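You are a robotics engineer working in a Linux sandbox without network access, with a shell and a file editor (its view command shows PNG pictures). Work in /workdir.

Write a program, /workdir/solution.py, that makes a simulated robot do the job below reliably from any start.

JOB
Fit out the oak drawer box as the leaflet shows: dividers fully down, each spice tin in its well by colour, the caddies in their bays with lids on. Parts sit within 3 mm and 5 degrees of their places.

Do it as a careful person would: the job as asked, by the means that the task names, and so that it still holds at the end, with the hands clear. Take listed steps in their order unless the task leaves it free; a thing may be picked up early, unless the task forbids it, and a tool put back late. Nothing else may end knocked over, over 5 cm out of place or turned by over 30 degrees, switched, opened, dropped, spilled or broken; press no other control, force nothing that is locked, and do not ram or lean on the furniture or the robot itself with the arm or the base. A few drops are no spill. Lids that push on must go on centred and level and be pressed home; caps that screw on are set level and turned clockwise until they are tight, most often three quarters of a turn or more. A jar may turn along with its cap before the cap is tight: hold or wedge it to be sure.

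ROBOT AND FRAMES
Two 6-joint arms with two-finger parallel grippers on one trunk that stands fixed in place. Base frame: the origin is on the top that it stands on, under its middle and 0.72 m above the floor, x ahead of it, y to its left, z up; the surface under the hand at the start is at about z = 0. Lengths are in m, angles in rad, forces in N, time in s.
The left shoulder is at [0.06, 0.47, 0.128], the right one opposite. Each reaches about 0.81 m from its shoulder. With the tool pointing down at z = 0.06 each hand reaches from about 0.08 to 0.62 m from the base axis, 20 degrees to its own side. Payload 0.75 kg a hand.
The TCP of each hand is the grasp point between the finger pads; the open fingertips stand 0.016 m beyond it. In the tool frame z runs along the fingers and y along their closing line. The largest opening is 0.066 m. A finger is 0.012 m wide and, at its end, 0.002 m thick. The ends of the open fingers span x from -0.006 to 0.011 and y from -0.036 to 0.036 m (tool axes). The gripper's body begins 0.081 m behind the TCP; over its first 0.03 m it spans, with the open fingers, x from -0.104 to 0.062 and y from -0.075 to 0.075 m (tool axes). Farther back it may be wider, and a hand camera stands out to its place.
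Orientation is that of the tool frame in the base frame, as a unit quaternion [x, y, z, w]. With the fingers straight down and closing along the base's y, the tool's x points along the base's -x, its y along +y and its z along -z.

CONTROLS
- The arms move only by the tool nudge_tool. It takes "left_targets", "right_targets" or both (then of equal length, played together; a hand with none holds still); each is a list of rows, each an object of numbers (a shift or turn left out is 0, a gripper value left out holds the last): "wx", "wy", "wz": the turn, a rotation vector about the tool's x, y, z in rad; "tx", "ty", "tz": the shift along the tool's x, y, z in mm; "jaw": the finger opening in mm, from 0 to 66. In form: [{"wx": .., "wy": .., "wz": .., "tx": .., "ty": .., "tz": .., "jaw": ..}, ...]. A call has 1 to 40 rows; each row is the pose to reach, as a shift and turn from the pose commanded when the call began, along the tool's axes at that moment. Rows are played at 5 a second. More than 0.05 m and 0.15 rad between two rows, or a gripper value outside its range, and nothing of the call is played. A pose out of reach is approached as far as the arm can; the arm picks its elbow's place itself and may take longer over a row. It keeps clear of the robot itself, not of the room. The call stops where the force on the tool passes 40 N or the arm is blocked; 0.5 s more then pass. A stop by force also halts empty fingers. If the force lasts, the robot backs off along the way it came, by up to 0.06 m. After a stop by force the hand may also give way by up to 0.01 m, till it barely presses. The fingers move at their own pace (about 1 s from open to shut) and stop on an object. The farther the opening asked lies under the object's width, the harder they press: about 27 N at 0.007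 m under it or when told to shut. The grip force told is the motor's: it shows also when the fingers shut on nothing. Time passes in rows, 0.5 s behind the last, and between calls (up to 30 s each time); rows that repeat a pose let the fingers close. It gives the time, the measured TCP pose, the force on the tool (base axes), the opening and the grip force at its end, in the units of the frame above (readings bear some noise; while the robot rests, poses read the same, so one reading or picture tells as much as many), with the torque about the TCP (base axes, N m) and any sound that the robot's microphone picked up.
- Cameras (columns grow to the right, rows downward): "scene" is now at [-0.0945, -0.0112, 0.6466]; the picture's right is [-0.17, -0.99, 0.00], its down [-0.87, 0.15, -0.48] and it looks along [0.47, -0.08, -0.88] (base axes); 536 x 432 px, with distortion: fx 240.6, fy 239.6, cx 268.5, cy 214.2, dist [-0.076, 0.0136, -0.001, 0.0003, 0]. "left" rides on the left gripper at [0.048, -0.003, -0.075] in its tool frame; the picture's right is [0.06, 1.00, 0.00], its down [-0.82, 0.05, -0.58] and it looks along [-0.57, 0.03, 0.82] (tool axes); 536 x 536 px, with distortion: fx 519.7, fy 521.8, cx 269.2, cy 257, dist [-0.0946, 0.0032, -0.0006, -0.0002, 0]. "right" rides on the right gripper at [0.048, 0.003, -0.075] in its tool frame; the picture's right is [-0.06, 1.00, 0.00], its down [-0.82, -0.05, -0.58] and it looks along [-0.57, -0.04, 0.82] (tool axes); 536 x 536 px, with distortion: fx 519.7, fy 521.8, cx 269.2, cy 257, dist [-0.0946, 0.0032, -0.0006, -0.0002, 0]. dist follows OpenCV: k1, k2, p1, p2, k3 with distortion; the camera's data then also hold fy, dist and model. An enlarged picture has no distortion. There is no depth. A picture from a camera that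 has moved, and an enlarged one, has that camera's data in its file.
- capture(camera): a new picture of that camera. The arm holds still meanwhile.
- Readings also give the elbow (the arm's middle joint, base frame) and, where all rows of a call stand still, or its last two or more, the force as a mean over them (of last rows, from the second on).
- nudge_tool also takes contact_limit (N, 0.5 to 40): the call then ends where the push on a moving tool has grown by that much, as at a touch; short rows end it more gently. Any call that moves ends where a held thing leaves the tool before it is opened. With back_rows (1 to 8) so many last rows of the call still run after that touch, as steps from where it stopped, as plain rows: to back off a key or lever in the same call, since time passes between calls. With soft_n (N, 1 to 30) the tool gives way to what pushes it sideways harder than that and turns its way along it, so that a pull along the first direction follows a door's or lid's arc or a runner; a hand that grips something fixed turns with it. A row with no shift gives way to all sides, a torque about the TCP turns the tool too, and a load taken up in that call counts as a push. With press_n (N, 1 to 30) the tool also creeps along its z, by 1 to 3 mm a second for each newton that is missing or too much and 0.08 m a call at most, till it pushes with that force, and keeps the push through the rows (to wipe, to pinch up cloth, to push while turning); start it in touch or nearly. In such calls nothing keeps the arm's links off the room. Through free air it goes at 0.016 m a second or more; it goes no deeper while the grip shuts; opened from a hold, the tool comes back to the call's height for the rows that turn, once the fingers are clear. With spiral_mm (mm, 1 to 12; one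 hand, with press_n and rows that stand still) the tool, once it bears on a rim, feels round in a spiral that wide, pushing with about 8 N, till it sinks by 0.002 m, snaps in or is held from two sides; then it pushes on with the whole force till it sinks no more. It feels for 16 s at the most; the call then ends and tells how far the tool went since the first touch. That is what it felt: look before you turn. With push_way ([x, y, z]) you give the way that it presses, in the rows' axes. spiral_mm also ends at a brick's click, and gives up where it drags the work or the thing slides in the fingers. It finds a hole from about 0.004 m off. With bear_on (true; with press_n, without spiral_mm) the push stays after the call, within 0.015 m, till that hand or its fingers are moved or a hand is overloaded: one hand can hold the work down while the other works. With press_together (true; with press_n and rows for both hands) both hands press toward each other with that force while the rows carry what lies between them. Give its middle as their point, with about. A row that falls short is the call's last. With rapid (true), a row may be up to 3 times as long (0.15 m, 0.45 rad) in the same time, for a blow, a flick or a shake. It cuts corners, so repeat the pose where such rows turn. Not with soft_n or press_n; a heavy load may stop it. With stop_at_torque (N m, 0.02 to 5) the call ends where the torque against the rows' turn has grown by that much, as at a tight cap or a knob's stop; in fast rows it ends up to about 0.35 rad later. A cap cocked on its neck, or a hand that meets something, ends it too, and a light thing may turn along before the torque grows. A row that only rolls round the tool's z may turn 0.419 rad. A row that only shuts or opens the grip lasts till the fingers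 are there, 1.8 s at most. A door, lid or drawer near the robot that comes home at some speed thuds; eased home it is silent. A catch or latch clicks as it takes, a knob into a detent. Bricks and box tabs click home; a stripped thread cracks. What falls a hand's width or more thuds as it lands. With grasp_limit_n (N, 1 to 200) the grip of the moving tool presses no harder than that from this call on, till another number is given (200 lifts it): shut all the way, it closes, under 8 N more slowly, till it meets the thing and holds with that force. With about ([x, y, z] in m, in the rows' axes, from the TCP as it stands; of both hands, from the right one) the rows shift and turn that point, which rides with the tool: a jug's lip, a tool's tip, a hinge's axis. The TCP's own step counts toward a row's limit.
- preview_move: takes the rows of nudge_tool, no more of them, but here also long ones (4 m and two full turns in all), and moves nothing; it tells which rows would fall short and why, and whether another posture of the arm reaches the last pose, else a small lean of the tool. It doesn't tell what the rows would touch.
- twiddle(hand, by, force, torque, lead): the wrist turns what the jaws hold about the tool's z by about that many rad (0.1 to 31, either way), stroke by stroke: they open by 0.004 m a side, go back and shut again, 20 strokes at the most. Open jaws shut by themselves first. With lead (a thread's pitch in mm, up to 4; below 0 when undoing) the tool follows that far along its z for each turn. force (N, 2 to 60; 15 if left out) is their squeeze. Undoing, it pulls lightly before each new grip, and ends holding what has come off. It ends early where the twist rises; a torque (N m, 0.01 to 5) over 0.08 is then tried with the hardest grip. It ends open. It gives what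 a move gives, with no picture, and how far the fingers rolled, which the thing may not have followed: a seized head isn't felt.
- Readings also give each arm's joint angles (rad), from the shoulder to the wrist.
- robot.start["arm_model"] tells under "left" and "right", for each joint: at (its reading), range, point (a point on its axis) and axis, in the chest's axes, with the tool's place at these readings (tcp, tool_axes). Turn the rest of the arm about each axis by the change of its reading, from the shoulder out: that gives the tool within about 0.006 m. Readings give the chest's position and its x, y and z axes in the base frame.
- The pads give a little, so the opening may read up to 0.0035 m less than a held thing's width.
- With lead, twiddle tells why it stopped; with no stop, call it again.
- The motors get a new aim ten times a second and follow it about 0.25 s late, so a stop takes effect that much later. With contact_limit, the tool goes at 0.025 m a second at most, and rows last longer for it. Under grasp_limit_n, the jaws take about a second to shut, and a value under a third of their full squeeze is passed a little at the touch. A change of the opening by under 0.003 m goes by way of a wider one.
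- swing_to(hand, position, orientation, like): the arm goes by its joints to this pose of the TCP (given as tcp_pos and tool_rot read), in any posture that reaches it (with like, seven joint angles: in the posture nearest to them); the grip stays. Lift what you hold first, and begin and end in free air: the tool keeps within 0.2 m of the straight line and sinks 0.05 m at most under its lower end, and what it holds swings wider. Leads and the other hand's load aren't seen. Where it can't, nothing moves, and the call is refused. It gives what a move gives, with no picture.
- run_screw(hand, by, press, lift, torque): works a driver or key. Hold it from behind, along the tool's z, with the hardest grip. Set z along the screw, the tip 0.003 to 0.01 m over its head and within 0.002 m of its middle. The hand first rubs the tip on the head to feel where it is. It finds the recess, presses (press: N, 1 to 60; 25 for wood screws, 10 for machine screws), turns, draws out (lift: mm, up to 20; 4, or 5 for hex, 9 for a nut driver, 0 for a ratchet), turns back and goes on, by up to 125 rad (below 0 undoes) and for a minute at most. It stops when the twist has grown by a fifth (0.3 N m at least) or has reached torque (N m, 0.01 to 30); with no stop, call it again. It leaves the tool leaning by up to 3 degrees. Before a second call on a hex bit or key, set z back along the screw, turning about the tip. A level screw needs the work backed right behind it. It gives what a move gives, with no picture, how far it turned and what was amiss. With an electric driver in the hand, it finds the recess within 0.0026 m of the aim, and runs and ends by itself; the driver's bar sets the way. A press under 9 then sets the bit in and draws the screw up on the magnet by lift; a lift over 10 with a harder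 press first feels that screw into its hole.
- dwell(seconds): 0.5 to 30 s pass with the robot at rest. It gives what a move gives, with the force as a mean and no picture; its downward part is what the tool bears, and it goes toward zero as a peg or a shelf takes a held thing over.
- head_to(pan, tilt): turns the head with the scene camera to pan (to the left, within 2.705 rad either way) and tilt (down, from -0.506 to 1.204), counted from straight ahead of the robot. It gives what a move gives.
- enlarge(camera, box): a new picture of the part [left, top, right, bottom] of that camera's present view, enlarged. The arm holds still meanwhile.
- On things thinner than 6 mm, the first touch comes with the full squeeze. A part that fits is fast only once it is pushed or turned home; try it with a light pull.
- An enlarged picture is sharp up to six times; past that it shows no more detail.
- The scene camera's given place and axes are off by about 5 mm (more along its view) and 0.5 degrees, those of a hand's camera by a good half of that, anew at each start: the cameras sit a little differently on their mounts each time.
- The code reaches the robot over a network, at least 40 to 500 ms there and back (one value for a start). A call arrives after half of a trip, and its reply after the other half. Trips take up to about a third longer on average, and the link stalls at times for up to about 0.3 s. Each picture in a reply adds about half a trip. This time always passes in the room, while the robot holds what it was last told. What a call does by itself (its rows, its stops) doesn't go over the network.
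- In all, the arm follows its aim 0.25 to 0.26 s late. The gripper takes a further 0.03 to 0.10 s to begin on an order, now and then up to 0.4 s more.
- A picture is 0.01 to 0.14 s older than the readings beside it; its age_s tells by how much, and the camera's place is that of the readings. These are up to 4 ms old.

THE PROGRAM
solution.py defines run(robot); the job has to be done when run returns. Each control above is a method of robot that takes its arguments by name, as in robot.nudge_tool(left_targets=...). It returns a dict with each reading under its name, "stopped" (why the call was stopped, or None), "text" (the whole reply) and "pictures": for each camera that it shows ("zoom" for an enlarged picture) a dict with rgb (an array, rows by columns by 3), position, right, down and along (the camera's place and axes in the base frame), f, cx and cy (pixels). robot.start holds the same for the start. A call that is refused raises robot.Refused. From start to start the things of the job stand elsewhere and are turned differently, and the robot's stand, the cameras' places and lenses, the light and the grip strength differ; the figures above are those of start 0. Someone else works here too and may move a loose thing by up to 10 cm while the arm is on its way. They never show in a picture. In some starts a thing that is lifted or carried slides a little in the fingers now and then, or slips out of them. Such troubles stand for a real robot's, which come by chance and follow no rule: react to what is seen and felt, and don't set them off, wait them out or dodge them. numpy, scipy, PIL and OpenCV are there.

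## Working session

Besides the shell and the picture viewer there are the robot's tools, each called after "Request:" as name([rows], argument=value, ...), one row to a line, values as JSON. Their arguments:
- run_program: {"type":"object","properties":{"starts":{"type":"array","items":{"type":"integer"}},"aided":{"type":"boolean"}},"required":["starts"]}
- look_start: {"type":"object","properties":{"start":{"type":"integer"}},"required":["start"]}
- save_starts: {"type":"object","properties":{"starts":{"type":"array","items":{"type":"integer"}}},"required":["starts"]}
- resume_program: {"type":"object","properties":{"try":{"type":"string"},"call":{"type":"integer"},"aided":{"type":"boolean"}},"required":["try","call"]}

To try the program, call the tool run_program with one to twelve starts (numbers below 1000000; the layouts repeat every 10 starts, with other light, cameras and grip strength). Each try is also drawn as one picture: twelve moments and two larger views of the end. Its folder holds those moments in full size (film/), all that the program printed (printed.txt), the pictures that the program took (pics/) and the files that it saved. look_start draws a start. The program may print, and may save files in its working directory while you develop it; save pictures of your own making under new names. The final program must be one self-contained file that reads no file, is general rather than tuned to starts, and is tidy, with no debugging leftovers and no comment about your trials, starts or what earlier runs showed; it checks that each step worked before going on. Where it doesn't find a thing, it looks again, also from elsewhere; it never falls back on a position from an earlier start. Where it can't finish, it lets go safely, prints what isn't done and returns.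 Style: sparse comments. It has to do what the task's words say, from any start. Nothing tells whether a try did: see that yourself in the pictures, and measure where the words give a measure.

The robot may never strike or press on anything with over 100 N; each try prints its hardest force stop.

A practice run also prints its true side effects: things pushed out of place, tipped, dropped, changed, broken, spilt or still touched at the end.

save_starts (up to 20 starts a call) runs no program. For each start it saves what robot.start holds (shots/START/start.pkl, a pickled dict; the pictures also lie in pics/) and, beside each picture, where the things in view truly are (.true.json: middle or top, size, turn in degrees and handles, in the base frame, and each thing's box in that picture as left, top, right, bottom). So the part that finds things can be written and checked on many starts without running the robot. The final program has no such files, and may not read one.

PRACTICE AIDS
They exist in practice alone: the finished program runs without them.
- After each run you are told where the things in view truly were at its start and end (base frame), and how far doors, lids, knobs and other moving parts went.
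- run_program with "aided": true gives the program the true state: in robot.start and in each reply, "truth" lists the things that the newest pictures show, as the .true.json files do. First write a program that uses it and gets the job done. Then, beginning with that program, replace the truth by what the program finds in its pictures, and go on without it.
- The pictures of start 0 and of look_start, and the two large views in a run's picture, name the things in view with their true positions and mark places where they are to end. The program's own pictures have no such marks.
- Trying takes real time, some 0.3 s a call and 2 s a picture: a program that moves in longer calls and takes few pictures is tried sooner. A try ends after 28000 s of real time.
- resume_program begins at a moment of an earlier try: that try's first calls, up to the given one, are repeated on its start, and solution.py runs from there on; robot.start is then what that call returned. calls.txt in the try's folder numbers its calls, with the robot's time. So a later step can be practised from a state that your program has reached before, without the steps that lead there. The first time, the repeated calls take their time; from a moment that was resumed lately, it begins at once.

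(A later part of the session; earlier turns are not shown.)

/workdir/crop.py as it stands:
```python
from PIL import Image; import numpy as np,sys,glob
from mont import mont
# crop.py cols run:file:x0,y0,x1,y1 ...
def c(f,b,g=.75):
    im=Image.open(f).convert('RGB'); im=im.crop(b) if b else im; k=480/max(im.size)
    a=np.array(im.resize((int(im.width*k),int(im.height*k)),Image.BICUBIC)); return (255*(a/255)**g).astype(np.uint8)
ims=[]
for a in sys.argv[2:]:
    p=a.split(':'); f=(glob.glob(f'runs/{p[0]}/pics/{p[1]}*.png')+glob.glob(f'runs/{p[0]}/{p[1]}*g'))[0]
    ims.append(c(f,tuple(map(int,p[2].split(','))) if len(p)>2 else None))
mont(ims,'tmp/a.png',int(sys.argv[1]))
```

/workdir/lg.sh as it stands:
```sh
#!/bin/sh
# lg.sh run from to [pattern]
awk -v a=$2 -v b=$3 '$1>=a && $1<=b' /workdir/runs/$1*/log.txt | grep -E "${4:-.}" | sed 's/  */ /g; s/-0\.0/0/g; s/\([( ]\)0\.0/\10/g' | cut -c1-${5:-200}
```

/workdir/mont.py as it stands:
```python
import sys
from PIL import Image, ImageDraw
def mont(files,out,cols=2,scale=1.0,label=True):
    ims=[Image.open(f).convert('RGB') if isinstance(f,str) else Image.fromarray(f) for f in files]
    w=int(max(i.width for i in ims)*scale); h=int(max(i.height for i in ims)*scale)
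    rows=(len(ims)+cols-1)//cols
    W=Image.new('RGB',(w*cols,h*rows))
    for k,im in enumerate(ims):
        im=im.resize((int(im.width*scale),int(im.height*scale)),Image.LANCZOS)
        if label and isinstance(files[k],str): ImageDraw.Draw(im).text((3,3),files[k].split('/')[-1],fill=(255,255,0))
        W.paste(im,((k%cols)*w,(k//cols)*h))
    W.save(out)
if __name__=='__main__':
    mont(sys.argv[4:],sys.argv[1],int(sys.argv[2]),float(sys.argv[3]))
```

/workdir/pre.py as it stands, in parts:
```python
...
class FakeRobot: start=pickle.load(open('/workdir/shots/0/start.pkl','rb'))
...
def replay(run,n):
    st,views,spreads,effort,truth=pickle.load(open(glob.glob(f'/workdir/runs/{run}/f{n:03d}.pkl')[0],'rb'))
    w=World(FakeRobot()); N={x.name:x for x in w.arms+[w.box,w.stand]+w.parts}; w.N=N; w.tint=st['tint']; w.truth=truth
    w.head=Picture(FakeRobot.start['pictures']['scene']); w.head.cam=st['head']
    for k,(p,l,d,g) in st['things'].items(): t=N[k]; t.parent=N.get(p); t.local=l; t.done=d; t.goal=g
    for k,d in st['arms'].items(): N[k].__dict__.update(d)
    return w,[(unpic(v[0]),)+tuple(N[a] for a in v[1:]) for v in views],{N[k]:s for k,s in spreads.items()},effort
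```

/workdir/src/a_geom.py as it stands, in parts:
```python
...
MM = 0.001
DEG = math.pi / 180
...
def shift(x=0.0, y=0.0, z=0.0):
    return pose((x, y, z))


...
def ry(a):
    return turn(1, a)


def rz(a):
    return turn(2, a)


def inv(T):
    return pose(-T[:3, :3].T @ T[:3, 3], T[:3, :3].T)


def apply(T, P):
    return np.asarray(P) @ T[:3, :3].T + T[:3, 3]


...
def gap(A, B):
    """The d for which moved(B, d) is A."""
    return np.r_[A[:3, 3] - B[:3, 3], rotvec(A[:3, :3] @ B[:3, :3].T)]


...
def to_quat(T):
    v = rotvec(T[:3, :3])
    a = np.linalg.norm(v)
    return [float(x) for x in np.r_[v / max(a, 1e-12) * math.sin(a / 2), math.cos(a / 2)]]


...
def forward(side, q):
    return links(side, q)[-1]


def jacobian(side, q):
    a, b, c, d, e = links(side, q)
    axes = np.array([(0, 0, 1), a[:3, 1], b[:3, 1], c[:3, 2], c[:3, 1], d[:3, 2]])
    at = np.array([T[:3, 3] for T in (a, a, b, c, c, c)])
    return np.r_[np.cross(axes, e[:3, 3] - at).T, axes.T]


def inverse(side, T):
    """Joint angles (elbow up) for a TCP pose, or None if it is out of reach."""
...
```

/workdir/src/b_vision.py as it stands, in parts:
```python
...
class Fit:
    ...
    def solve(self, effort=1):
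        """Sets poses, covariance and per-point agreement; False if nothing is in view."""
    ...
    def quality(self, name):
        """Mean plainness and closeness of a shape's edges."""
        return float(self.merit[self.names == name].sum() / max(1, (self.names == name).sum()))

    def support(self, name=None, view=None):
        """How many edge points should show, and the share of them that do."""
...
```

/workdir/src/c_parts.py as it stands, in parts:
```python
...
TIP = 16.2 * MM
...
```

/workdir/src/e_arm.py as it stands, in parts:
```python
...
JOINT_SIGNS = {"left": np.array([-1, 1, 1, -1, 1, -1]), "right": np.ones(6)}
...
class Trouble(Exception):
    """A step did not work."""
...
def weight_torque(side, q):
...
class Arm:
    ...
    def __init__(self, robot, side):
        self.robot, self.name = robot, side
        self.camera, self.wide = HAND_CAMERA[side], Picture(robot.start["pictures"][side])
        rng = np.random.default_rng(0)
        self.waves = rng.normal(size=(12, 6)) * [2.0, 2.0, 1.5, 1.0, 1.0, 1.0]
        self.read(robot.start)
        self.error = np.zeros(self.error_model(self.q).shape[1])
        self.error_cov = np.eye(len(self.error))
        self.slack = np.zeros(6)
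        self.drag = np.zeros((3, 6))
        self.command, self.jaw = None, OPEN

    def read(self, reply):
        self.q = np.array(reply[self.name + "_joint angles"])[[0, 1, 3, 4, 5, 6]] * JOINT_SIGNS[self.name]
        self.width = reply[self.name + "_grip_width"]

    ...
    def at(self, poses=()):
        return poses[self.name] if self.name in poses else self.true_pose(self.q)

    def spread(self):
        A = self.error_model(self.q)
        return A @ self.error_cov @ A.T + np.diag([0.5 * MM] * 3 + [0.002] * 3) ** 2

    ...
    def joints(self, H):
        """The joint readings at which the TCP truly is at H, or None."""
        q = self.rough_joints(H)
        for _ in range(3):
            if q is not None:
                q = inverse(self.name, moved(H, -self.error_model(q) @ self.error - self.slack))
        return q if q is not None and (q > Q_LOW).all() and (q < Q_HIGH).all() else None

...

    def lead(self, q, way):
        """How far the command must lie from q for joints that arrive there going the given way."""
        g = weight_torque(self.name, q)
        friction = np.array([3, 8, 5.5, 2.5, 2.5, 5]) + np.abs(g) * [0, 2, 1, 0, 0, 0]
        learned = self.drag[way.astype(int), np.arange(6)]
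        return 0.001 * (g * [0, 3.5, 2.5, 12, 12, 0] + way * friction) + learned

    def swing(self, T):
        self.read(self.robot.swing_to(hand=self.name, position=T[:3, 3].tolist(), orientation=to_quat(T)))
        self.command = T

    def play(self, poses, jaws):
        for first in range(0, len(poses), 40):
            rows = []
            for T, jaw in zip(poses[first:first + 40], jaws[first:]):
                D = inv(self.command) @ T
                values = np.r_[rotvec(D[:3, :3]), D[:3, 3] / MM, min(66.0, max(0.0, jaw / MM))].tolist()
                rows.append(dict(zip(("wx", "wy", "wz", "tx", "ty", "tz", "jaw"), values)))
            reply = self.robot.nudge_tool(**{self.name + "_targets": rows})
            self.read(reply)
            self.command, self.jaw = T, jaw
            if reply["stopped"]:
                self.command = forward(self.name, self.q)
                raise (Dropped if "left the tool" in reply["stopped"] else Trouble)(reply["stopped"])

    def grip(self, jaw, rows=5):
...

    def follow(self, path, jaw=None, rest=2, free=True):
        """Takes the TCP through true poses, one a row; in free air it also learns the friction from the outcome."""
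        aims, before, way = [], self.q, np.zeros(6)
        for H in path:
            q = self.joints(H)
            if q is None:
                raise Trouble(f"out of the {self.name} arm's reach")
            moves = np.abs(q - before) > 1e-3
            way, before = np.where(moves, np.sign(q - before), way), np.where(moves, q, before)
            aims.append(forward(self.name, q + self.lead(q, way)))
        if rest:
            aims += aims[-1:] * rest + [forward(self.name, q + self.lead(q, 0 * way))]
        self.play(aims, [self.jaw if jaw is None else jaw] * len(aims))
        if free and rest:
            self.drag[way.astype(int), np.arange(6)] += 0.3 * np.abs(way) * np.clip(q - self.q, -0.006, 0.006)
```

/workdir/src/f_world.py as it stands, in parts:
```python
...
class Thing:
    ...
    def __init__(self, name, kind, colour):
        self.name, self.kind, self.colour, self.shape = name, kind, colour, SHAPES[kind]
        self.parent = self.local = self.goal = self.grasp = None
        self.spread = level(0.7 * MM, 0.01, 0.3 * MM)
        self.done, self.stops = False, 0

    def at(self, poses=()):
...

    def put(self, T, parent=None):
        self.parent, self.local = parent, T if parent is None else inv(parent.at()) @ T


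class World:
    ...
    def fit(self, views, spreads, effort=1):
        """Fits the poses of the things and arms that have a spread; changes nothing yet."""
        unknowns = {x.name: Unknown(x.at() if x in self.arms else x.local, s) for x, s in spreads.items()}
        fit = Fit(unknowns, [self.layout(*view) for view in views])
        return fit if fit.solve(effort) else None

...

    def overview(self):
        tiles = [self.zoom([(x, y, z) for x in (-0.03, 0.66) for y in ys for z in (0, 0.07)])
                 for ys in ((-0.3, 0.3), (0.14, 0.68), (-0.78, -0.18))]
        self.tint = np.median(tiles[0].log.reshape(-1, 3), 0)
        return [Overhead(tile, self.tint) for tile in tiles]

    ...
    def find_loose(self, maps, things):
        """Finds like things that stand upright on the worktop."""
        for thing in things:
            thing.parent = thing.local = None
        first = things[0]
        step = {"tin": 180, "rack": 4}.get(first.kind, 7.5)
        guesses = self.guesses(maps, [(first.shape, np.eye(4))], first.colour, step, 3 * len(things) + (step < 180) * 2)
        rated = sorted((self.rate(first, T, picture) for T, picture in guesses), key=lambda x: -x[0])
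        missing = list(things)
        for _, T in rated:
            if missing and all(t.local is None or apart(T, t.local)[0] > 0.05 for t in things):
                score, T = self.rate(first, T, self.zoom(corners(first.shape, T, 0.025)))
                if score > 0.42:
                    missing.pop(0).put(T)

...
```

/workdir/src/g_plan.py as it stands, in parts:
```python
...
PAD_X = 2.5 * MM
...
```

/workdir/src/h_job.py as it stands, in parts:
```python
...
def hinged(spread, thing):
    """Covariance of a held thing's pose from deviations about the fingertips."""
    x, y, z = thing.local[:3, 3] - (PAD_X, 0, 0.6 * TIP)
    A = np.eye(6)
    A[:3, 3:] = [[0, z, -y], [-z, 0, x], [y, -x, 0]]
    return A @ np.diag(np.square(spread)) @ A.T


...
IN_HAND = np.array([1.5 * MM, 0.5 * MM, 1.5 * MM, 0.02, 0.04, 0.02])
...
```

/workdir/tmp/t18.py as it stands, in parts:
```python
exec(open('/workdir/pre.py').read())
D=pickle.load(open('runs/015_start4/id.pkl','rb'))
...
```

View /workdir/tmp/a.png

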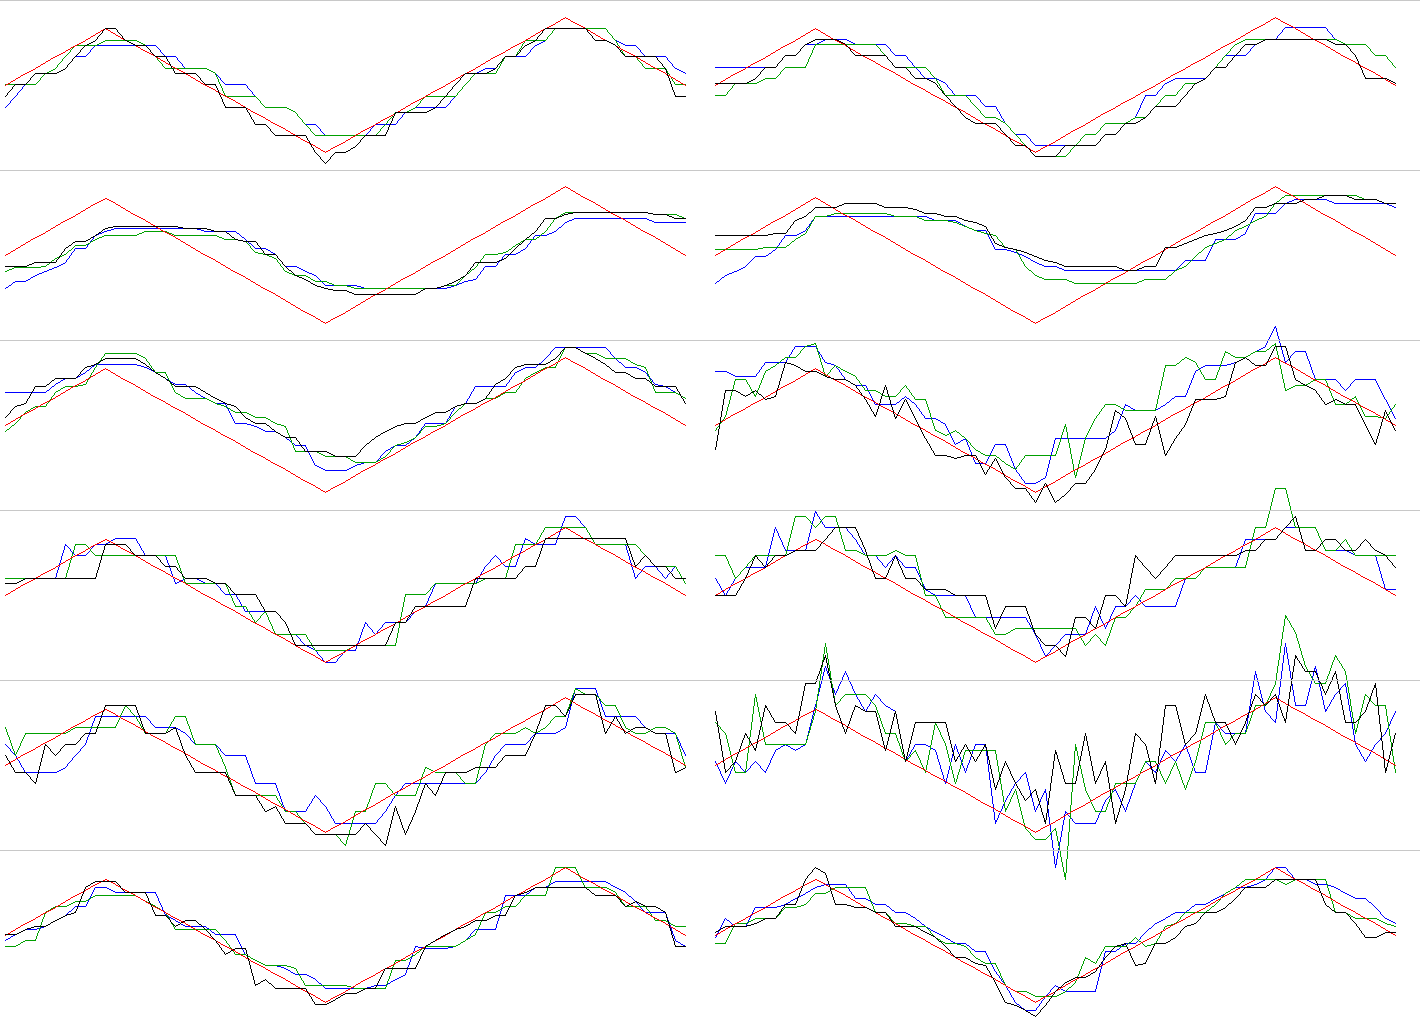

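```bash
cd /workdir && ./lg.sh 009_start0 331 403 "." 170 | grep -v "MEAS" | head -44; ls runs/009_start0/pics | grep -E "^(39[6-9]|33[3-9]|35[5-7])" | grep png | tr '\n' ' '
```

```text
 331 fit 67 yello(0 0.1 -0.5)(-0.2 -0.7 0)[39:95 45:91 45:87 q67] box(0 0.2)(0)[253:99 329:94 322:86 q68] left(0.5 0.2 0)(0 0 0) right(1.0 -0.3 -0.6)(0.1 0 0.1) 0.4s
 331 CHECK yellow tin True off(0.4 -0.7 0.5)(1.9 0.9 -0.1) est-true(-0.7 0.4 -0.8)
 331 PLAN red tin R(0,0,46|20) cost 2.4 1.8s real 731 robot 755
 332 r move 20 err (-0.7 -0.5 -1.2)(0 0 0.1) q (-1 -2 7 -1 -6 -2) F (-2 -1 -2) w65.4
 333 fit 68 right(0 0.8 0.8)(0 -0.1 0) red t(0 -0.6 -0.1)(0 0 0)[80:100 q80] lid 2(0 0 0)(0 0 0)[0:0 q0] lid 3(0 0 0)(0 0 0)[0:0 q0] caddy(0 0 0)(0 0 0)[0:0 q0] 0s
 334 r move 2 err (-1.8 0.2 -2.2)(0 0.7 0.1) q (1 5 2 1 4 -1) F (-2 0 -0) w61.4
 335 r move 4 err (1.7 0.5 2.0)(0 -0.2 0) q (0 1 -10 -0 6 1) F (3 0 1) w61.4
 336 r move 1 err (0.3 0.2 -0.3)(0 -0.1 0) q (0 1 -1 -0 -1 1) F (-0 -0 -2) w61.4
 337 r grip 28.0 -> 38.4 27N
 338 STOPPED stopped in row 8 (right hand): the held thing left the tool; the commanded pose is now the measured one
 338 TROUBLE red tin Dropped('stopped in row 8 (right hand): the held thing left the tool; the commanded pose is now the measured one') ['(240 472 270)', '(463 -398 145)'
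 339 r move 20 err (-0.5 -2.1 2.2)(0 -1.2 -0.6) q (-22 -12 0 7 -4 -12) F (1 -1 1) w27.6
 340 r grip 66.0 -> 65.4 0N
 344 fit 69 box(-0.2 0)(0)[589:94 q71] 0.1s
 345 fit 70 red t(-0.1 0.1 0)(0 0 0)[55:93 q65] 0s
 346 fit 71 lid 1(0.8 0 -0.1)(0 0 0.1)[95:91 q60] 0s
 347 fit 72 caddy(0.1 0.2 -0.1)(0 0 0.2)[185:90 q63] 0s
 347 PLAN red tin R(0,0,46|20) cost 2.4 1.8s real 756 robot 782
 348 r move 21 err (4.1 0 4.1)(0.3 -1.1 0) q (-2 -5 -12 0 -3 -3) F (0 -0 -1) w65.4
 349 fit 73 right(-0.6 0.4 0.2)(0.1 -0.1 0) red t(0.5 -0.3 -0.1)(0 0 0)[76:99 q81] lid 1(0 -0.1 0)(0 0 0.2)[87:84 q55] lid 2(0 0 0)(0 0 0)[0:0 q0] lid 3(0 0 0)(0 0 0)[0:0
 350 r move 2 err (0.7 0 2.1)(0.2 -0.5 0.1) q (-1 -6 0 0 -3 -2) F (-3 -0 -2) w61.4
 351 r move 4 err (0.4 -0.1 2.9)(0.1 -0.5 -0.3) q (-1 -8 1 1 -2 4) F (-2 -0 -2) w61.4
 352 r move 1 err (0.2 -0.3 1.3)(0 -0.3 -0.3) q (-1 -4 1 -0 -2 4) F (2 0 -0) w61.4
 353 r grip 28.0 -> 38.4 27N
 354 r move 25 err (-0.2 1.2 -1.1)(0.1 -0.8 -0.2) q (7 -3 5 -6 -13 11) F (-1 -1 -4) w38.4
 357 fit 74 right(0.1 -0.9 -0.3)(0 0.2 -0.1) left(0 -0.1 0)(0 0 0) red t(0.8 0.7 0)(-0.6 -0.3 -0.2)[81:98 40:57 54:54 q55] box(0.2 0)(0)[132:96 157:98 232:90 q69] 0.7s
 358 r move 8 err (0 0.6 -0.1)(-0.1 -0.5 -0.1) q (5 -2 1 -5 -4 9) F (-0 0 -2) w38.4
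 359 r move 18 err (0.5 1.9 6.0)(0.2 -0.5 -0.8) q (3 -10 -10 -0 10 18) F (0 0 11) w38.4
 362 fit 75 right(0.2 -0.1 0.7)(0 0.2 0) left(0.1 0 0.1)(0 0 0) red t(-1.0 -1.0 -1.3)(1.1 -1.7 0.4)[83:100 31:100 44:80 q71] box(0.1 -0.1)(0)[141:95 163:97 261:93 q71] 0.
 362 STAGE 14 1 BLOCKED off(3.9 1.9 21.5)(-0.6 -2.4 -0.7) 
 363 r move 1 err (-0.2 0.2 -0.5)(-0.2 -0.3 -0.1) q (4 -0 1 -5 -3 8) F (-1 -0 -2) w38.4
 364 r move 18 err (-1.9 1.3 5.8)(0 -0.3 -0.8) q (6 -13 -5 2 12 21) F (-3 -1 14) w38.7
 367 fit 76 right(0.2 0 0.1)(-0.1 0.1 0) left(0 0.1 0.1)(0 0 0) red t(-4.0 -1.5 -3.1)(1.5 -5.6 0.7)[91:100 32:97 43:86 q75] box(0.1 0)(0)[139:91 164:99 261:92 q70] 0.6s
 367 STAGE 14 1.5 BLOCKED off(5.6 2.4 21.1)(-0.4 -6.2 -1.1) 
 368 r move 2 err (-0.6 1.0 -1.0)(-0.2 -0.4 -0.1) q (6 1 1 -3 -5 9) F (-1 -1 -2) w38.7
 369 r move 18 err (-0.5 0.7 7.4)(-0.2 -0.4 -1.0) q (2 -15 -8 1 16 24) F (-1 -1 14) w38.7
 372 fit 77 right(-0.2 0.1 -0.2)(0 0 -0.1) left(0 0 0)(0 0 0) red t(-2.9 -0.5 -2.1)(0.5 -4.2 0.2)[92:100 36:100 39:97 q75] box(-0.2 0)(0)[139:81 160:99 258:90 q67] 0.6s
 372 STAGE 14 2 BLOCKED off(4.7 1.9 21.5)(0.2 -4.6 -1.2) 
 373 r move 2 err (0.5 1.3 -1.3)(-0.4 -0.4 0) q (5 5 -5 -6 -2 8) F (1 1 -1) w38.7
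 374 r move 18 err (-0.7 0.1 7.1)(-0.3 -0.2 -0.5) q (2 -13 -8 -1 19 17) F (-2 -2 13) w38.7
 377 fit 78 right(0 0.1 0.1)(0 0.1 0) left(0 0 0)(0 0 0) red t(-2.9 -0.5 -2.0)(0.4 -4.3 0.2)[91:98 39:87 39:92 q74] box(0 0)(0)[130:87 162:98 259:90 q65] 0.6s
 377 STAGE 14 1 BLOCKED off(3.8 1.1 21.4)(0.3 -4.3 -0.7) 
 378 r move 2 err (-0.7 0.4 0.1)(-0.3 -0.6 -0.1) q (5 -4 3 -5 -5 10) F (1 0 -1) w38.7
 379 r move 18 err (-0.8 0 6.3)(-0.1 0.1 -0.2) q (0 -11 -6 3 18 7) F (-2 -3 11) w38.4
335_right.png 336_zoom.png 337_zoom.png 355_right.png 396_right.png 
```

```bash
cd /workdir && ./lg.sh 009_start2 0 999 "SURVEY|PLAN|STAGE.*BLOCK|TROUBLE|SOUND" 420 | cut -c1-330 | awk '{ if ($2=="SURVEY") print; else print substr($0,1,90)}'; ./lg.sh 009_start2 400 425 "fit|grip" 200
```

```text
 20 SURVEY box(283 -19 2) sta(357 252 0) dar(357 192 6) twi(357 232 6) cro(357 272 6) cro(357 312 6) rac(327 -233 -1) bla(144 -248 -0) whi(316 -428 0) gre(326 -323 -0) yel(204 -404 0) red(460 -337 -0) cad(576 254 -0) cad(469 431 -0) lid(217 -499 -0) lid(428 -444 -0) fix (-0.5 -2.5 0.4)(-0.2 0 0)
 34 PLAN dark divider L(0,-46,15|30) cost 4.6 2.4s real 58 robot 64
 60 PLAN twin divider L(0,0,15|-0) cost 0.5 0.5s real 109 robot 121
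 90 PLAN cross divider 1 L(0,0,15|-0) cost 0.9 1.1s real 165 robot 182
 118 PLAN cross divider 2 L(0,0,15|-0) cost 1.0 0.5s real 223 robot 241
 147 PLAN rack R(0,0,6|-0) cost 1.0 0.1s real 285 robot 305
 176 PLAN black tin R(0,0,46|10) cost 1.7 2.2s real 345 robot 364
 198 PLAN white tin R(0,0,38|10) cost 0.9 2.1s real 395 robot 412
 220 PLAN green tin R(0,0,38|10) cost 1.0 2.2s real 444 robot 462
 243 PLAN yellow tin R(0,0,38|10) cost 1.3 1.9s real 495 robot 512
 265 PLAN red tin R(0,0,46|10) cost 1.6 1.9s real 544 robot 561
 281 STAGE 14 1 BLOCKED off(2.7 1.5 20.7)(0.3 -1.1 -0.3) 
 294 TROUBLE caddy 1 Trouble('not found') ['(240 472 271)', '(241 -470 271)']
 300 PLAN caddy 1 L(0,0,43|-0) cost 0.9 2.1s real 618 robot 621
 326 PLAN caddy 2 L(0,42,43|-10) cost 2.2 0.8s real 678 robot 684
 352 PLAN caddy 3 L(8,42,43|10) cost 2.9 0.7s real 729 robot 740
 382 PLAN lid 1 R(0,0,13|-0) cost 0.5 1.2s real 787 robot 807
 404 PLAN lid 2 R(2,-0,15|-20) cost 0.9 0.5s real 830 robot 856
 415 TROUBLE lid 2 Trouble('lost sight of it or of the box') ['(240 470 271)', '(353 14 10
 420 PLAN lid 2 R(2,-0,15|-20) cost 0.8 0s real 870 robot 903
 425 TROUBLE lid 2 Trouble('lost sight of it or of the box') ['(241 470 271)', '(355 14 10
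 430 PLAN lid 2 R(2,-0,15|-20) cost 0.8 0s real 895 robot 927
 434 TROUBLE lid 2 Trouble('lost sight of it or of the box') ['(241 470 271)', '(354 14 10
 439 PLAN lid 2 R(2,-0,15|-20) cost 0.8 0s real 922 robot 951
 443 TROUBLE lid 2 Trouble('lost sight of it or of the box') ['(241 470 271)', '(355 14 10
 448 PLAN lid 2 R(2,-0,15|-20) cost 0.8 0s real 951 robot 975
 452 TROUBLE lid 2 Trouble('lost sight of it or of the box') ['(241 470 271)', '(352 14 11
 401 r grip 66.0 -> 65.5 0N
 404 fit 83 lid 1(-0.6 0.2 0.2)(-0.1 0.3 0.1)[99:91 117:94 110:98 q63] box(0 0)(0)[310:97 381:95 433:93 q68] left(-0.1 -0.1 -0.1)(0 0 0) right(-0.3 0.2 -0.1)(-0.2 0 0) 0.8s
 407 fit 84 right(1.8 0.1 0.1)(-0.1 -0.1 0.1) lid 2(-0.8 -0.1 0)(0 0 -0.1)[161:96 q63] lid 3(0 0 0)(0 0 0)[0:0 q0] 0.1s
 410 r grip 2.0 -> 13.5 33N
 415 fit 85 right(-1.0 -0.2 0.5)(0.2 0 0) left(0.2 -0.1 0)(0 0 0) lid 2(-1.3 -0.3 -2.0)(0.9 2.6 -0.8)[189:65 73:27 125:27 q28] box(0 0)(0)[69:100 225:98 350:94 q67] 1.1s
 415 fit 86 right(-1.0 -0.3 0.5)(0.2 0 0) left(0.2 -0.1 0)(0 0 0) lid 2(-1.2 1.0 0.9)(-1.6 4.5 -1.6)[183:72 77:40 129:37 q33] box(0 0)(0)[79:100 226:97 359:93 q67] 1.6s
 420 fit 87 box(0 -0.1)(0)[521:97 q70] 0.2s
 425 fit 88 right(-1.0 -0.4 0.6)(0.2 0.1 0) left(0.1 0 -0.1)(0 0 0) lid 2(-1.3 0.6 0.6)(-0.5 4.0 -1.7)[186:71 75:28 128:33 q30] box(0 0.1)(0)[73:96 227:98 347:93 q67] 1.1s
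 425 fit 89 right(-1.0 -0.4 0.6)(0.2 0 0) left(0.1 0 0)(0 0 0) lid 2(-1.6 3.1 4.5)(-9.7 5.6 -4.8)[180:70 82:37 133:56 q40] box(0 0.1)(-0.1)[93:90 229:99 347:93 q66] 1.6s
```

View /workdir/runs/009_start2/f089.jpg

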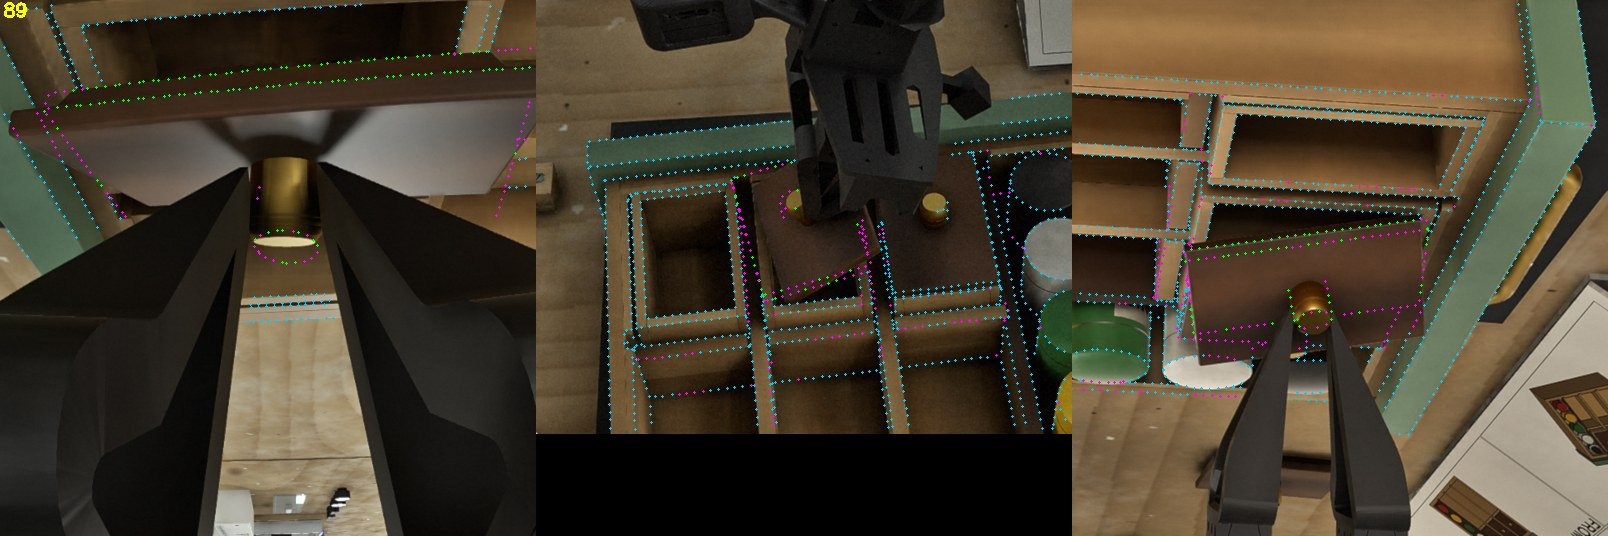

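```bash
cd /workdir && cat > tmp/t19.py <<'E'
exec(open('/workdir/pre.py').read())
for n in (84,85,88,91):
    w,views,sp,e=replay('009_start2',n)
    print(n,[(t['centre'],t['yaw'],t['tilt']) for t in w.truth if 'lid' in t['name']])
w,views,sp,e=replay('009_start2',85); t=w.N['lid 2']; L=t.local; res=[]
P=shift(PAD_X,0,.6*TIP)
for a in range(-40,41,20):
  for b in (-20,0,20):
    t.local=P@ry(a*DEG)@inv(P)@L@rz(b*DEG); sp[t]=hinged(IN_HAND*3,t); t0=time.time()
    f=w.fit(views,sp,2); d=gap(f.poses[t.name]@shift(z=.02),L@shift(z=.02)); print(a,b,round(f.quality(t.name),2),(d[:3]*1e3).round(1),(d[3:]/DEG).round(1),round(time.time()-t0,1))
E
python tmp/t19.py; ./lg.sh 009_start2 404 414 "move|grip" 200
```

```text
84 [([0.424, -0.44, 0.013], -94.0, 0), ([0.356, -0.045, 0.071], -87.0, 0)]
85 [([0.424, -0.44, 0.013], -94.0, 0), ([0.356, -0.045, 0.071], -87.0, 0)]
88 [([0.424, -0.44, 0.013], -94.0, 0), ([0.356, -0.045, 0.071], -87.0, 0)]
91 [([0.424, -0.44, 0.013], -94.0, 0), ([0.356, -0.045, 0.071], -87.0, 0)]
-40 -20 0.16 [-3.   0.8 -5.7] [ -3.9 -47.2  17.6] 1.6
-40 0 0.33 [-0.7  0.5 -6.8] [ -0.  -36.9  -0.9] 1.5
-40 20 0.13 [-0.8  0.5 -3.6] [ -1.8 -35.6 -20.6] 1.5
-20 -20 0.13 [ 3.6 -0.2  1. ] [  3.7 -19.2  20.2] 1.6
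-20 0 0.33 [ 0.8  0.4 -2.4] [ -0.8 -34.3  -1.2] 1.6
-20 20 0.15 [ 0.6 -0.1 -4.5] [ -5.1 -14.9 -17. ] 1.6
0 -20 0.16 [0.  0.6 5.2] [ 7.4 10.  18.2] 1.5
0 0 0.33 [-2.7  0.7  1.5] [-1.4  4.5 -1.5] 1.5
0 20 0.24 [-0.4 -0.2  5.7] [ -8.4   5.8 -16. ] 1.4
20 -20 0.2 [-0.3 -0.3  4. ] [ 8.3 27.6 15. ] 1.6
20 0 0.56 [-0.5 -0.   4.1] [-8.6 28.1 -6.2] 1.6
20 20 0.34 [-0.1 -0.4  3.8] [-9.1 25.7 -8.6] 1.6
40 -20 0.3 [3.7 1.3 6.4] [15.7 39.2 12.3] 1.5
40 0 0.59 [-0.5 -0.7  4. ] [-9.1 28.1 -6.5] 1.5
40 20 0.42 [ 0.  -0.4  4.6] [-11.4  29.9  -8.3] 1.5
 406 r move 46 err (1.1 -0.7 0)(-0.1 -0.1 0.2) q (-3 2 -2 -3 -2 -4) F (-2 -0 -0) w65.5
 408 r move 4 err (0.4 -0.7 0.4)(0.1 0 -0.1) q (-5 -0 -2 0 0 -4) F (-1 -1 0) w35.6
 409 r move 4 err (0.4 0.3 -0.6)(0.1 0 0) q (0 3 -1 1 -3 1) F (-2 -0 0) w35.6
 410 r grip 2.0 -> 13.5 33N
 412 r move 56 err (-1.5 0.1 -0.4)(-0.1 0 0.3) q (2 -1 4 -0 -1 -3) F (-2 -4 -2) w13.3
```

```bash
cd /workdir && cat > tmp/t18.py <<'E'
exec(open('/workdir/pre.py').read())
np.set_printoptions(precision=1,suppress=True,linewidth=200)
w=World(FakeRobot()); A={a.name:a for a in w.arms}; R=[]
for run,lim in(('009_start0',200),('009_start2',999),('009_start4',999),('009_start5',130)):
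    f=open(f'runs/{run}/moves.pkl','rb'); n=0
    while n<lim:
        try: side,(q0,drag),qs,rest,free,q1=pickle.load(f)
        except EOFError: break
        n+=1
        if not(free and rest) or any(q is None for q in qs): continue
        a=A[side]; a.drag=drag; before,way=q0,np.zeros(6); run_=np.zeros(6)
        for q in qs:
            m=np.abs(q-before)>1e-3; nw=np.where(m,np.sign(q-before),way); run_=np.where(nw==way,run_,0)+np.abs(q-before)*m; way,before=nw,np.where(m,q,before)
        R.append((run,side,weight_torque(side,q),way,run_,(q+a.lead(q,way)-q1)*1e3,rest,q))
g,way,rn,E,Q=[np.array([r[k] for r in R]) for k in(2,3,4,5,7)]
print(len(R))
for j in range(6):
    ok=(rn[:,j]>.01)&(Q[:,2]>.7); X=np.c_[np.ones(len(R)),g[:,j],way[:,j],way[:,j]*abs(g[:,j])][:,[0,2] if j in(0,5) else [0,1,2,3]][ok]
    k=np.linalg.lstsq(X,E[ok,j],rcond=None)[0]; res=E[ok,j]-X@k; print(j,ok.sum(),k,'res %.1f'%res.std())
    if j in(1,2):
      for key in sorted({r[:2] for r in R}):
        s=np.array([r[:2]==key for r in R])[ok]; print('    ',key,s.sum(),'up %.1f down %.1f'%(res[s&(way[ok,j]>0)].mean(),res[s&(way[ok,j]<0)].mean()))
j=1
for lo in range(-10,0):
    s=(g[:,j]>=lo)&(g[:,j]<lo+1)&(rn[:,j]>.01)
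    print(lo,[('%d: %.1f~%.1f'%(u.sum(),E[u,j].mean(),E[u,j].std()) if u.any() else '') for u in(s&(way[:,j]>0),s&(way[:,j]<0))])
E
python tmp/t18.py 2>&1 | grep -v Warn
```

```text
273
0 205 [1.8 1.5] res 4.8
1 261 [-1.3  3.   9.3  1.4] res 4.9
     ('009_start0', 'left') 21 up -0.7 down 1.7
     ('009_start0', 'right') 53 up 0.5 down 2.7
     ('009_start2', 'left') 35 up -2.2 down -0.6
     ('009_start2', 'right') 50 up -2.6 down -4.9
     ('009_start4', 'left') 29 up -1.1 down 0.2
     ('009_start4', 'right') 14 up 1.6 down -5.0
     ('009_start5', 'left') 25 up -1.2 down 1.9
     ('009_start5', 'right') 34 up 6.7 down 3.7
2 269 [-8.2 -0.5 17.5 -3.1] res 4.9
     ('009_start0', 'left') 24 up -0.8 down -1.9
     ('009_start0', 'right') 52 up -2.0 down -1.0
     ('009_start2', 'left') 39 up 2.4 down 1.9
     ('009_start2', 'right') 51 up 1.3 down 1.4
     ('009_start4', 'left') 30 up -0.6 down 3.8
     ('009_start4', 'right') 13 up -0.3 down -1.6
     ('009_start5', 'left') 26 up -0.3 down -0.9
     ('009_start5', 'right') 34 up -0.7 down 0.0
3 162 [ 0.1 14.5  1.6 -1.1] res 2.9
4 270 [-0.4  6.9  4.8 -4.2] res 4.1
5 209 [1.  2.2] res 5.4
-10 ['', '']
-9 ['9: -8.0~4.2', '']
-8 ['34: -5.2~3.6', '4: -43.9~5.1']
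-7 ['35: -1.9~4.2', '']
-6 ['32: -0.1~5.2', '']
-5 ['44: 0.2~5.0', '']
-4 ['22: 2.6~5.4', '2: -20.6~2.8']
-3 ['5: 1.5~1.6', '1: -29.2~0.0']
-2 ['9: 4.4~7.5', '37: -15.1~3.4']
-1 ['1: -0.1~0.0', '26: -15.5~6.9']
```

```bash
cd /workdir && ./lg.sh 009_start2 0 20 "fit" 100; ./lg.sh 009_start2 294 300 "fit" 100; ./lg.sh 009_start2 415 421 "fit" 100;  ./lg.sh 009_start0 0 20 "SURV" 400;./lg.sh 009_start4 0 22 "SURV" 400; rm tmp/a.png; python crop.py 3 009_start2:005 009_start2:006 009_start2:007; cat dev.py
```

```text
 9 fit 1 black(-0.1 -1.1 -0.2)(0 0 0)[77:90 q56] 0.1s
 10 fit 2 white(0 0.3 0.1)(0 0 0)[71:92 q73] 0s
 11 fit 3 green(0.4 0.8 -0.2)(0 0 0)[70:93 q61] 0s
 12 fit 4 yello(0.6 0.4 0.1)(0 0 0)[75:83 q65] 0s
 13 fit 5 red t(0.9 0.2 0)(0 0 0)[65:83 q57] 0s
 14 fit 6 rack(1.2 -0.3 -0.5)(0 0 0)[310:92 q68] 0s
 15 fit 7 lid 1(0.5 -0.4 -0.2)(0 0 0.1)[119:97 q65] 0s
 16 fit 8 lid 1(0.3 0.5 -0.3)(0 0 -2.3)[127:91 q55] 0s
 17 fit 9 lid 1(-0.8 1.0 -0.3)(0 0 -3.1)[110:95 q64] 0s
 18 fit 10 caddy(-0.1 0 0)(0 0 0.1)[186:87 q64] 0s
 19 fit 11 caddy(-0.2 -0.3 -0.3)(0 0 0)[176:89 q63] 0s
 20 fit 12 caddy(0.2 0.2 -0.4)(0 0 -0.7)[193:87 q59] 0s
 294 fit 64 red t(-0.1 -0.1 0.7)(-0.1 0.1 0)[38:87 48:100 40:88 q65] box(-0.1 0.1)(0)[200:97 314:98 
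 298 fit 65 box(-0.1 -0.1)(-0.1)[575:93 q66] 0.2s
 299 fit 66 lid 1(0.6 -0.4 -0.2)(0 0 -0.1)[119:96 q64] 0s
 300 fit 67 caddy(0.4 0.3 -0.1)(0 0 0.2)[186:91 q63] 0s
 415 fit 85 right(-1.0 -0.2 0.5)(0.2 0 0) left(0.2 -0.1 0)(0 0 0) lid 2(-1.3 -0.3 -2.0)(0.9 2.6 -0.8
 415 fit 86 right(-1.0 -0.3 0.5)(0.2 0 0) left(0.2 -0.1 0)(0 0 0) lid 2(-1.2 1.0 0.9)(-1.6 4.5 -1.6)
 420 fit 87 box(0 -0.1)(0)[521:97 q70] 0.2s
 20 SURVEY box(331 -119 2) sta(356 159 0) dar(357 99 6) twi(356 139 6) cro(356 179 6) cro(356 219 6) rac(362 -321 -1) bla(173 -367 -0) whi(346 -490 0) gre(300 -402 -0) yel(338 -595 -0) red(454 -399 -0) cad(566 240 -0) cad(537 424 -0) lid(230 -530 -0) lid(471 -668 -0) fix (2.6 10.7 5.6)(0.9 -0.2 0)
 20 SURVEY box(307 -165 2) sta(349 148 0) dar(348 88 6) twi(349 128 6) cro(349 168 6) cro(349 208 6) rac(348 -341 -0) bla(179 -382 -0) whi(293 -562 0) gre(219 -449 -0) yel(109 -360 0) red(386 -422 -0) cad(401 314 -0) cad(555 284 -0) lid(430 -629 -0) lid(441 -494 -0) fix (-0.3 -0.8 -5.3)(-0.1 0 0)
import pickle, json, time, sys, glob
import numpy as np, cv2
sys.path.insert(0,"/workdir"); from mont import mont
np.set_printoptions(precision=2,suppress=True,linewidth=200)
def draw(pic,items,scale=1,spacing=3):
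    im=cv2.resize(pic.rgb,None,fx=scale,fy=scale,interpolation=cv2.INTER_CUBIC)
    solids=[i[1:] for i in items]
    for name,shape,T,g in items:
        if name is None: continue
        P,uv,t,tag=visible_edges(pic,shape,T,solids,spacing)
        for p in np.rint((uv+.5)*scale-.5).astype(int): im[p[1],p[0]]=(0,255,255)
    return im
def drawfit(f,view,scale=1):
    pic=f.views[view][0]
    im=cv2.resize(pic.rgb,None,fx=scale,fy=scale,interpolation=cv2.INTER_CUBIC)
    uv=f.uv+f.normal*(f.J@(f.u-f.origin))[:,None]
    for p,ok in zip(uv[f.view==view],f.agrees[f.view==view]):
        cv2.circle(im,tuple(np.rint((p+.5)*scale-.5).astype(int).tolist()),1,(0,255,0) if ok else (255,0,255),-1)
    return im
def text(im,s,y=14):
    cv2.putText(im,s,(3,y),0,.5,(0,0,0),3); cv2.putText(im,s,(3,y),0,.5,(255,255,0),1); return im
def point_at(shape,tags,eye):
    k=np.floor(tags).astype(int); t=tags-k; out=np.zeros((len(k),3)); nl=len(shape.lines); nr=len(shape.rings)
    if nl:
        L=np.array(shape.lines); m=k<nl; out[m]=L[k[m],0]+t[m,None]*(L[k[m],1]-L[k[m],0])
    for i,(r,y,z) in enumerate(shape.rings):
        m=k==nl+i; out[m]=np.c_[r*np.cos(2*np.pi*t[m]),y+r*np.sin(2*np.pi*t[m]),z+0*t[m]]
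    for i,(r,z0,z1) in enumerate(shape.rods):
        sp=math.acos(min(1,r/math.hypot(*eye[:2])))
        for j,a in enumerate(math.atan2(eye[1],eye[0])+np.array([-sp,sp])):
            m=k==nl+nr+2*i+j; out[m]=np.c_[r*math.cos(a)+0*t[m],r*math.sin(a)+0*t[m],z0+t[m]*(z1-z0)]
    return out
def adjust(fits,SH,build,D,free,widths,prior=3.):
    """SH: dict name->shape used by layouts; build(D)->dict"""
    D0=dict(D)
    for width in widths:
        SH.update(build(D)); alt=[build({**D,k:D[k]+.01}) for k in free]
        A=np.eye(len(free))/prior**2; b=np.array([D0[k]-D[k] for k in free])/prior**2; keep=[]; tot=[]
        for f in fits:
            if not f.linearise(f.u,6,int(4*width+4)): continue
            miss,plain,close=[x[0] for x in f.match(f.u[None],width)]
            w=plain*close**2/width**2; G=np.zeros((len(w),len(free))); st=f.at(f.u)
            for v,(pic,lay) in enumerate(f.views):
                for name,shape,T,_ in lay(st):
                    m=(f.view==v)&(f.names==name)
                    key=[k for k in alt[0] if SH[k] is shape]
                    if name is None or not m.any() or not key: continue
                    eye=inv(T)[:3,3]; u0=pic.project(apply(T,point_at(shape,f.tags[m],eye)))
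                    for j,a in enumerate(alt): G[m,j]=((pic.project(apply(T,point_at(a[key[0]],f.tags[m],eye)))-u0)*f.normal[m]).sum(1)/.01
            H=f.J.T@(w[:,None]*f.J)+np.eye(f.size); C=f.J.T@(w[:,None]*G); g=f.J.T@(w*miss)-f.u
            A+=G.T@(w[:,None]*G)-C.T@np.linalg.solve(H,C); b+=G.T@(w*miss)-C.T@np.linalg.solve(H,g); keep.append((f,H,C,g)); tot.append(np.mean((abs(miss)<1)&(plain>.1)))
        d=np.linalg.solve(A,b)
        for k,x in zip(free,d): D[k]+=x
        for f,H,C,g in keep: f.u=f.u+np.linalg.solve(H,g-C@d)
    SH.update(build(D))
    print('agree',np.mean(tot).round(3),' '.join(f'{k}={D[k]:.2f}({s:.2f})' for k,s in zip(free,np.sqrt(np.diag(np.linalg.inv(A))))))
def tool(read,h): return pose(read[h+'_tcp_pos'],from_quat(read[h+'_tool_rot']))
```

View /workdir/tmp/a.png

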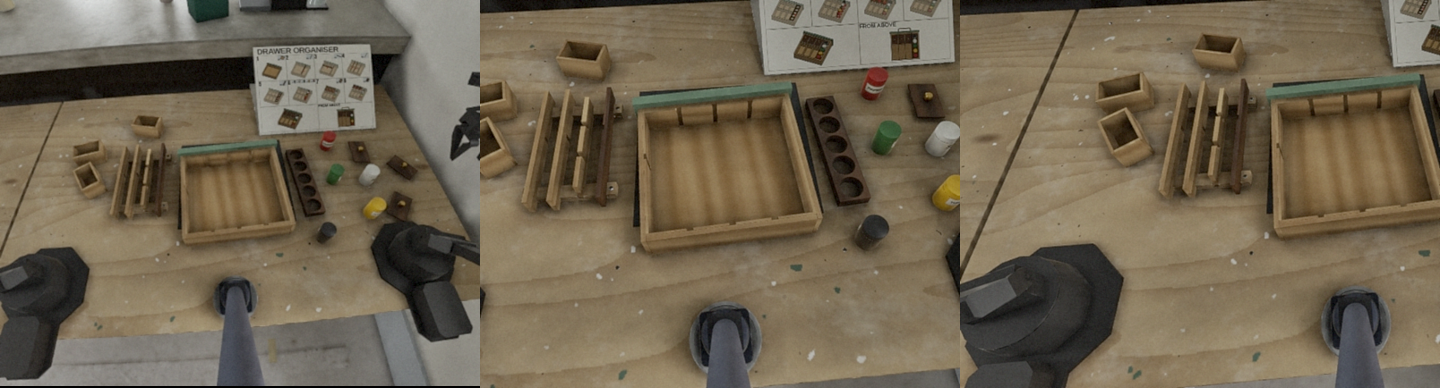

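```bash
cd /workdir && cp -r src tmp/src_v2 && python - <<'E'
def sub(path,*pairs):
    s=open(path).read()
    for a,b in pairs:
        assert s.count(a)==1,(path,a)
        s=s.replace(a,b)
    open(path,'w').write(s)
open('edit.py','w').write('''def sub(path,*pairs):
    s=open(path).read()
    for a,b in pairs:
        assert s.count(a)==1,(path,s.count(a),a)
        s=s.replace(a,b)
    open(path,'w').write(s)
def cut(path,a,b,new):
    s=open(path).read(); assert s.count(a)==1,(path,s.count(a),a); i=s.index(a); j=s.index(b,i+len(a)) if b else len(s)
    open(path,'w').write(s[:i]+new+s[j:])
''')
from edit import *
sub('src/e_arm.py',
("""        self.drag = np.zeros((3, 6))
""","""        self.shoulder_drag = np.zeros(3)
"""),
("""        self.q = np.array(reply[self.name + "_joint angles"])[[0, 1, 3, 4, 5, 6]] * JOINT_SIGNS[self.name]
""","""        q = np.delete(reply[self.name + "_joint angles"], 2) * JOINT_SIGNS[self.name]
        finer = np.clip(reply[self.name + "_tcp_pos"] - forward(self.name, q)[:3, 3], -MM, MM)
        self.q = q + 0.7 * np.linalg.pinv(jacobian(self.name, q)[:3], 0.1) @ finer
"""))
cut('src/e_arm.py','    def lead(self','    def play(','''    def lead(self, q, way):
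        """How far the command must lie from q for joints that arrive there going the given way."""
        g = weight_torque(self.name, q)
        friction = np.array([2.5, 10 + 1.3 * abs(g[1]), 5.5, 1.8, 3, 2.5])
        lead = 0.001 * (g * [0, 3.4, 1.9, 12, 8, 0] + way * friction)
        lead[1] += self.shoulder_drag[int(way[1])]
        return lead

    def note(self, reply, command):
        self.read(reply)
        self.command = forward(self.name, self.q) if reply["stopped"] else command
        if reply["stopped"]:
            raise (Dropped if "left the tool" in reply["stopped"] else Trouble)(reply["stopped"].split(";")[0])

    def swing(self, T):
        like = np.insert(inverse(self.name, T) * JOINT_SIGNS[self.name], 2, 0).tolist()
        self.note(self.robot.swing_to(hand=self.name, position=T[:3, 3].tolist(), orientation=to_quat(T), like=like), T)

''')
sub('src/e_arm.py',("""            reply = self.robot.nudge_tool(**{self.name + "_targets": rows})
            self.read(reply)
            self.command, self.jaw = T, jaw
            if reply["stopped"]:
                self.command = forward(self.name, self.q)
                raise (Dropped if "left the tool" in reply["stopped"] else Trouble)(reply["stopped"])
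""","""            self.jaw = jaw
            self.note(self.robot.nudge_tool(**{self.name + "_targets": rows}), T)
"""))
cut('src/e_arm.py','    def follow(self',None,'''    def follow(self, path, jaw=None, rest=2, anchor=False):
        """Takes the TCP through true poses, one a row, and then stops leaning on the friction.

        Rows are relative, so the command drifts; with anchor, the move ends on an absolute command.
        """
        aims, before, way = [], self.q, np.zeros(6)
        for H in path:
            q = self.joints(H)
            if q is None:
                raise Trouble(f"out of the {self.name} arm's reach")
            moves = np.abs(q - before) > 1e-3
            way, before = np.where(moves, np.sign(q - before), way), np.where(moves, q, before)
            aims.append(forward(self.name, q + self.lead(q, way)))
        at_ease = forward(self.name, q + self.lead(q, 0 * way))
        aims += aims[-1:] * rest + [at_ease] * (rest > 0)
        self.play(aims, [self.jaw if jaw is None else jaw] * len(aims))
        if anchor:
            self.swing(at_ease)
            self.shoulder_drag[int(way[1])] += 0.2 * abs(way[1]) * np.clip(q[1] - self.q[1], -0.006, 0.006)

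    def settle(self, H, points, tolerance, tries=2):
        """Corrects the hand's pose, if possible without moving the stiff shoulder."""
        for _ in range(tries):
            miss = apply(self.at(), points) - apply(H, points)
            q = self.joints(H)
            if q is None or np.abs(miss * (1, 1, 0.6)).max() < tolerance:
                break
            rise = (self.q[1] - q[1]) / np.linalg.solve(jacobian(self.name, q), np.eye(6)[2])[1]
            self.follow([shift(z=rise * (abs(rise) < 1.3 * tolerance)) @ H])
''')
sub('src/f_world.py',("missing.pop(0).put(T)","missing.pop().put(T)"),
("""        self.parent = self.local = self.goal = self.grasp = None
""","""        self.parent = self.local = self.grasp = None
        self.host = self.seat = None
"""),
("""        self.done, self.stops = False, 0
""","""        self.done, self.stops, self.failures = False, 0, 0
"""),
("""    def put(self, T, parent=None):""","""    def place(self):
        \"\"\"Where it belongs: at its seat in the box, the rack or a caddy.\"\"\"
        return self.host.at() @ self.seat

    def put(self, T, parent=None):"""),
("""    def overview(self):""","""    def best_pose(self, thing, views, seeds, spread):
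        \"\"\"Moves the thing to the best fit that begins at any of the seeds; tells its quality.\"\"\"
        best = 0.0, thing.local
        for thing.local in seeds:
            fit = self.fit(views, {thing: spread(thing)})
            if fit and fit.support(thing.name)[0] > 40 and fit.quality(thing.name) > best[0]:
                best = fit.quality(thing.name), fit.poses[thing.name]
        thing.local = best[1]
        return best[0]

    def overview(self):"""))
E
cat > tmp/t19.py <<'E'
exec(open('/workdir/pre.py').read())
w,views,sp,e=replay('009_start2',85); t=w.N['lid 2']; L=t.local
P=shift(PAD_X,0,.6*TIP); t0=time.time()
seeds=[shift(z=d)@P@ry(a*DEG)@inv(P)@L@rz(b*DEG) for a in range(-45,46,15) for d in(0,.006) for b in (-15,0,15)]
print(w.best_pose(t,views,seeds,lambda t:hinged(IN_HAND*3,t)),time.time()-t0)
d=gap(t.local@shift(z=.02),L@shift(z=.02)); print((d[:3]*1e3).round(1),(d[3:]/DEG).round(1))
E
python tmp/t19.py
```

```text
0.5726875269917423 4.432451486587524
[-0.5  0.2  3.5] [-9.1 27.7 -6.4]
```

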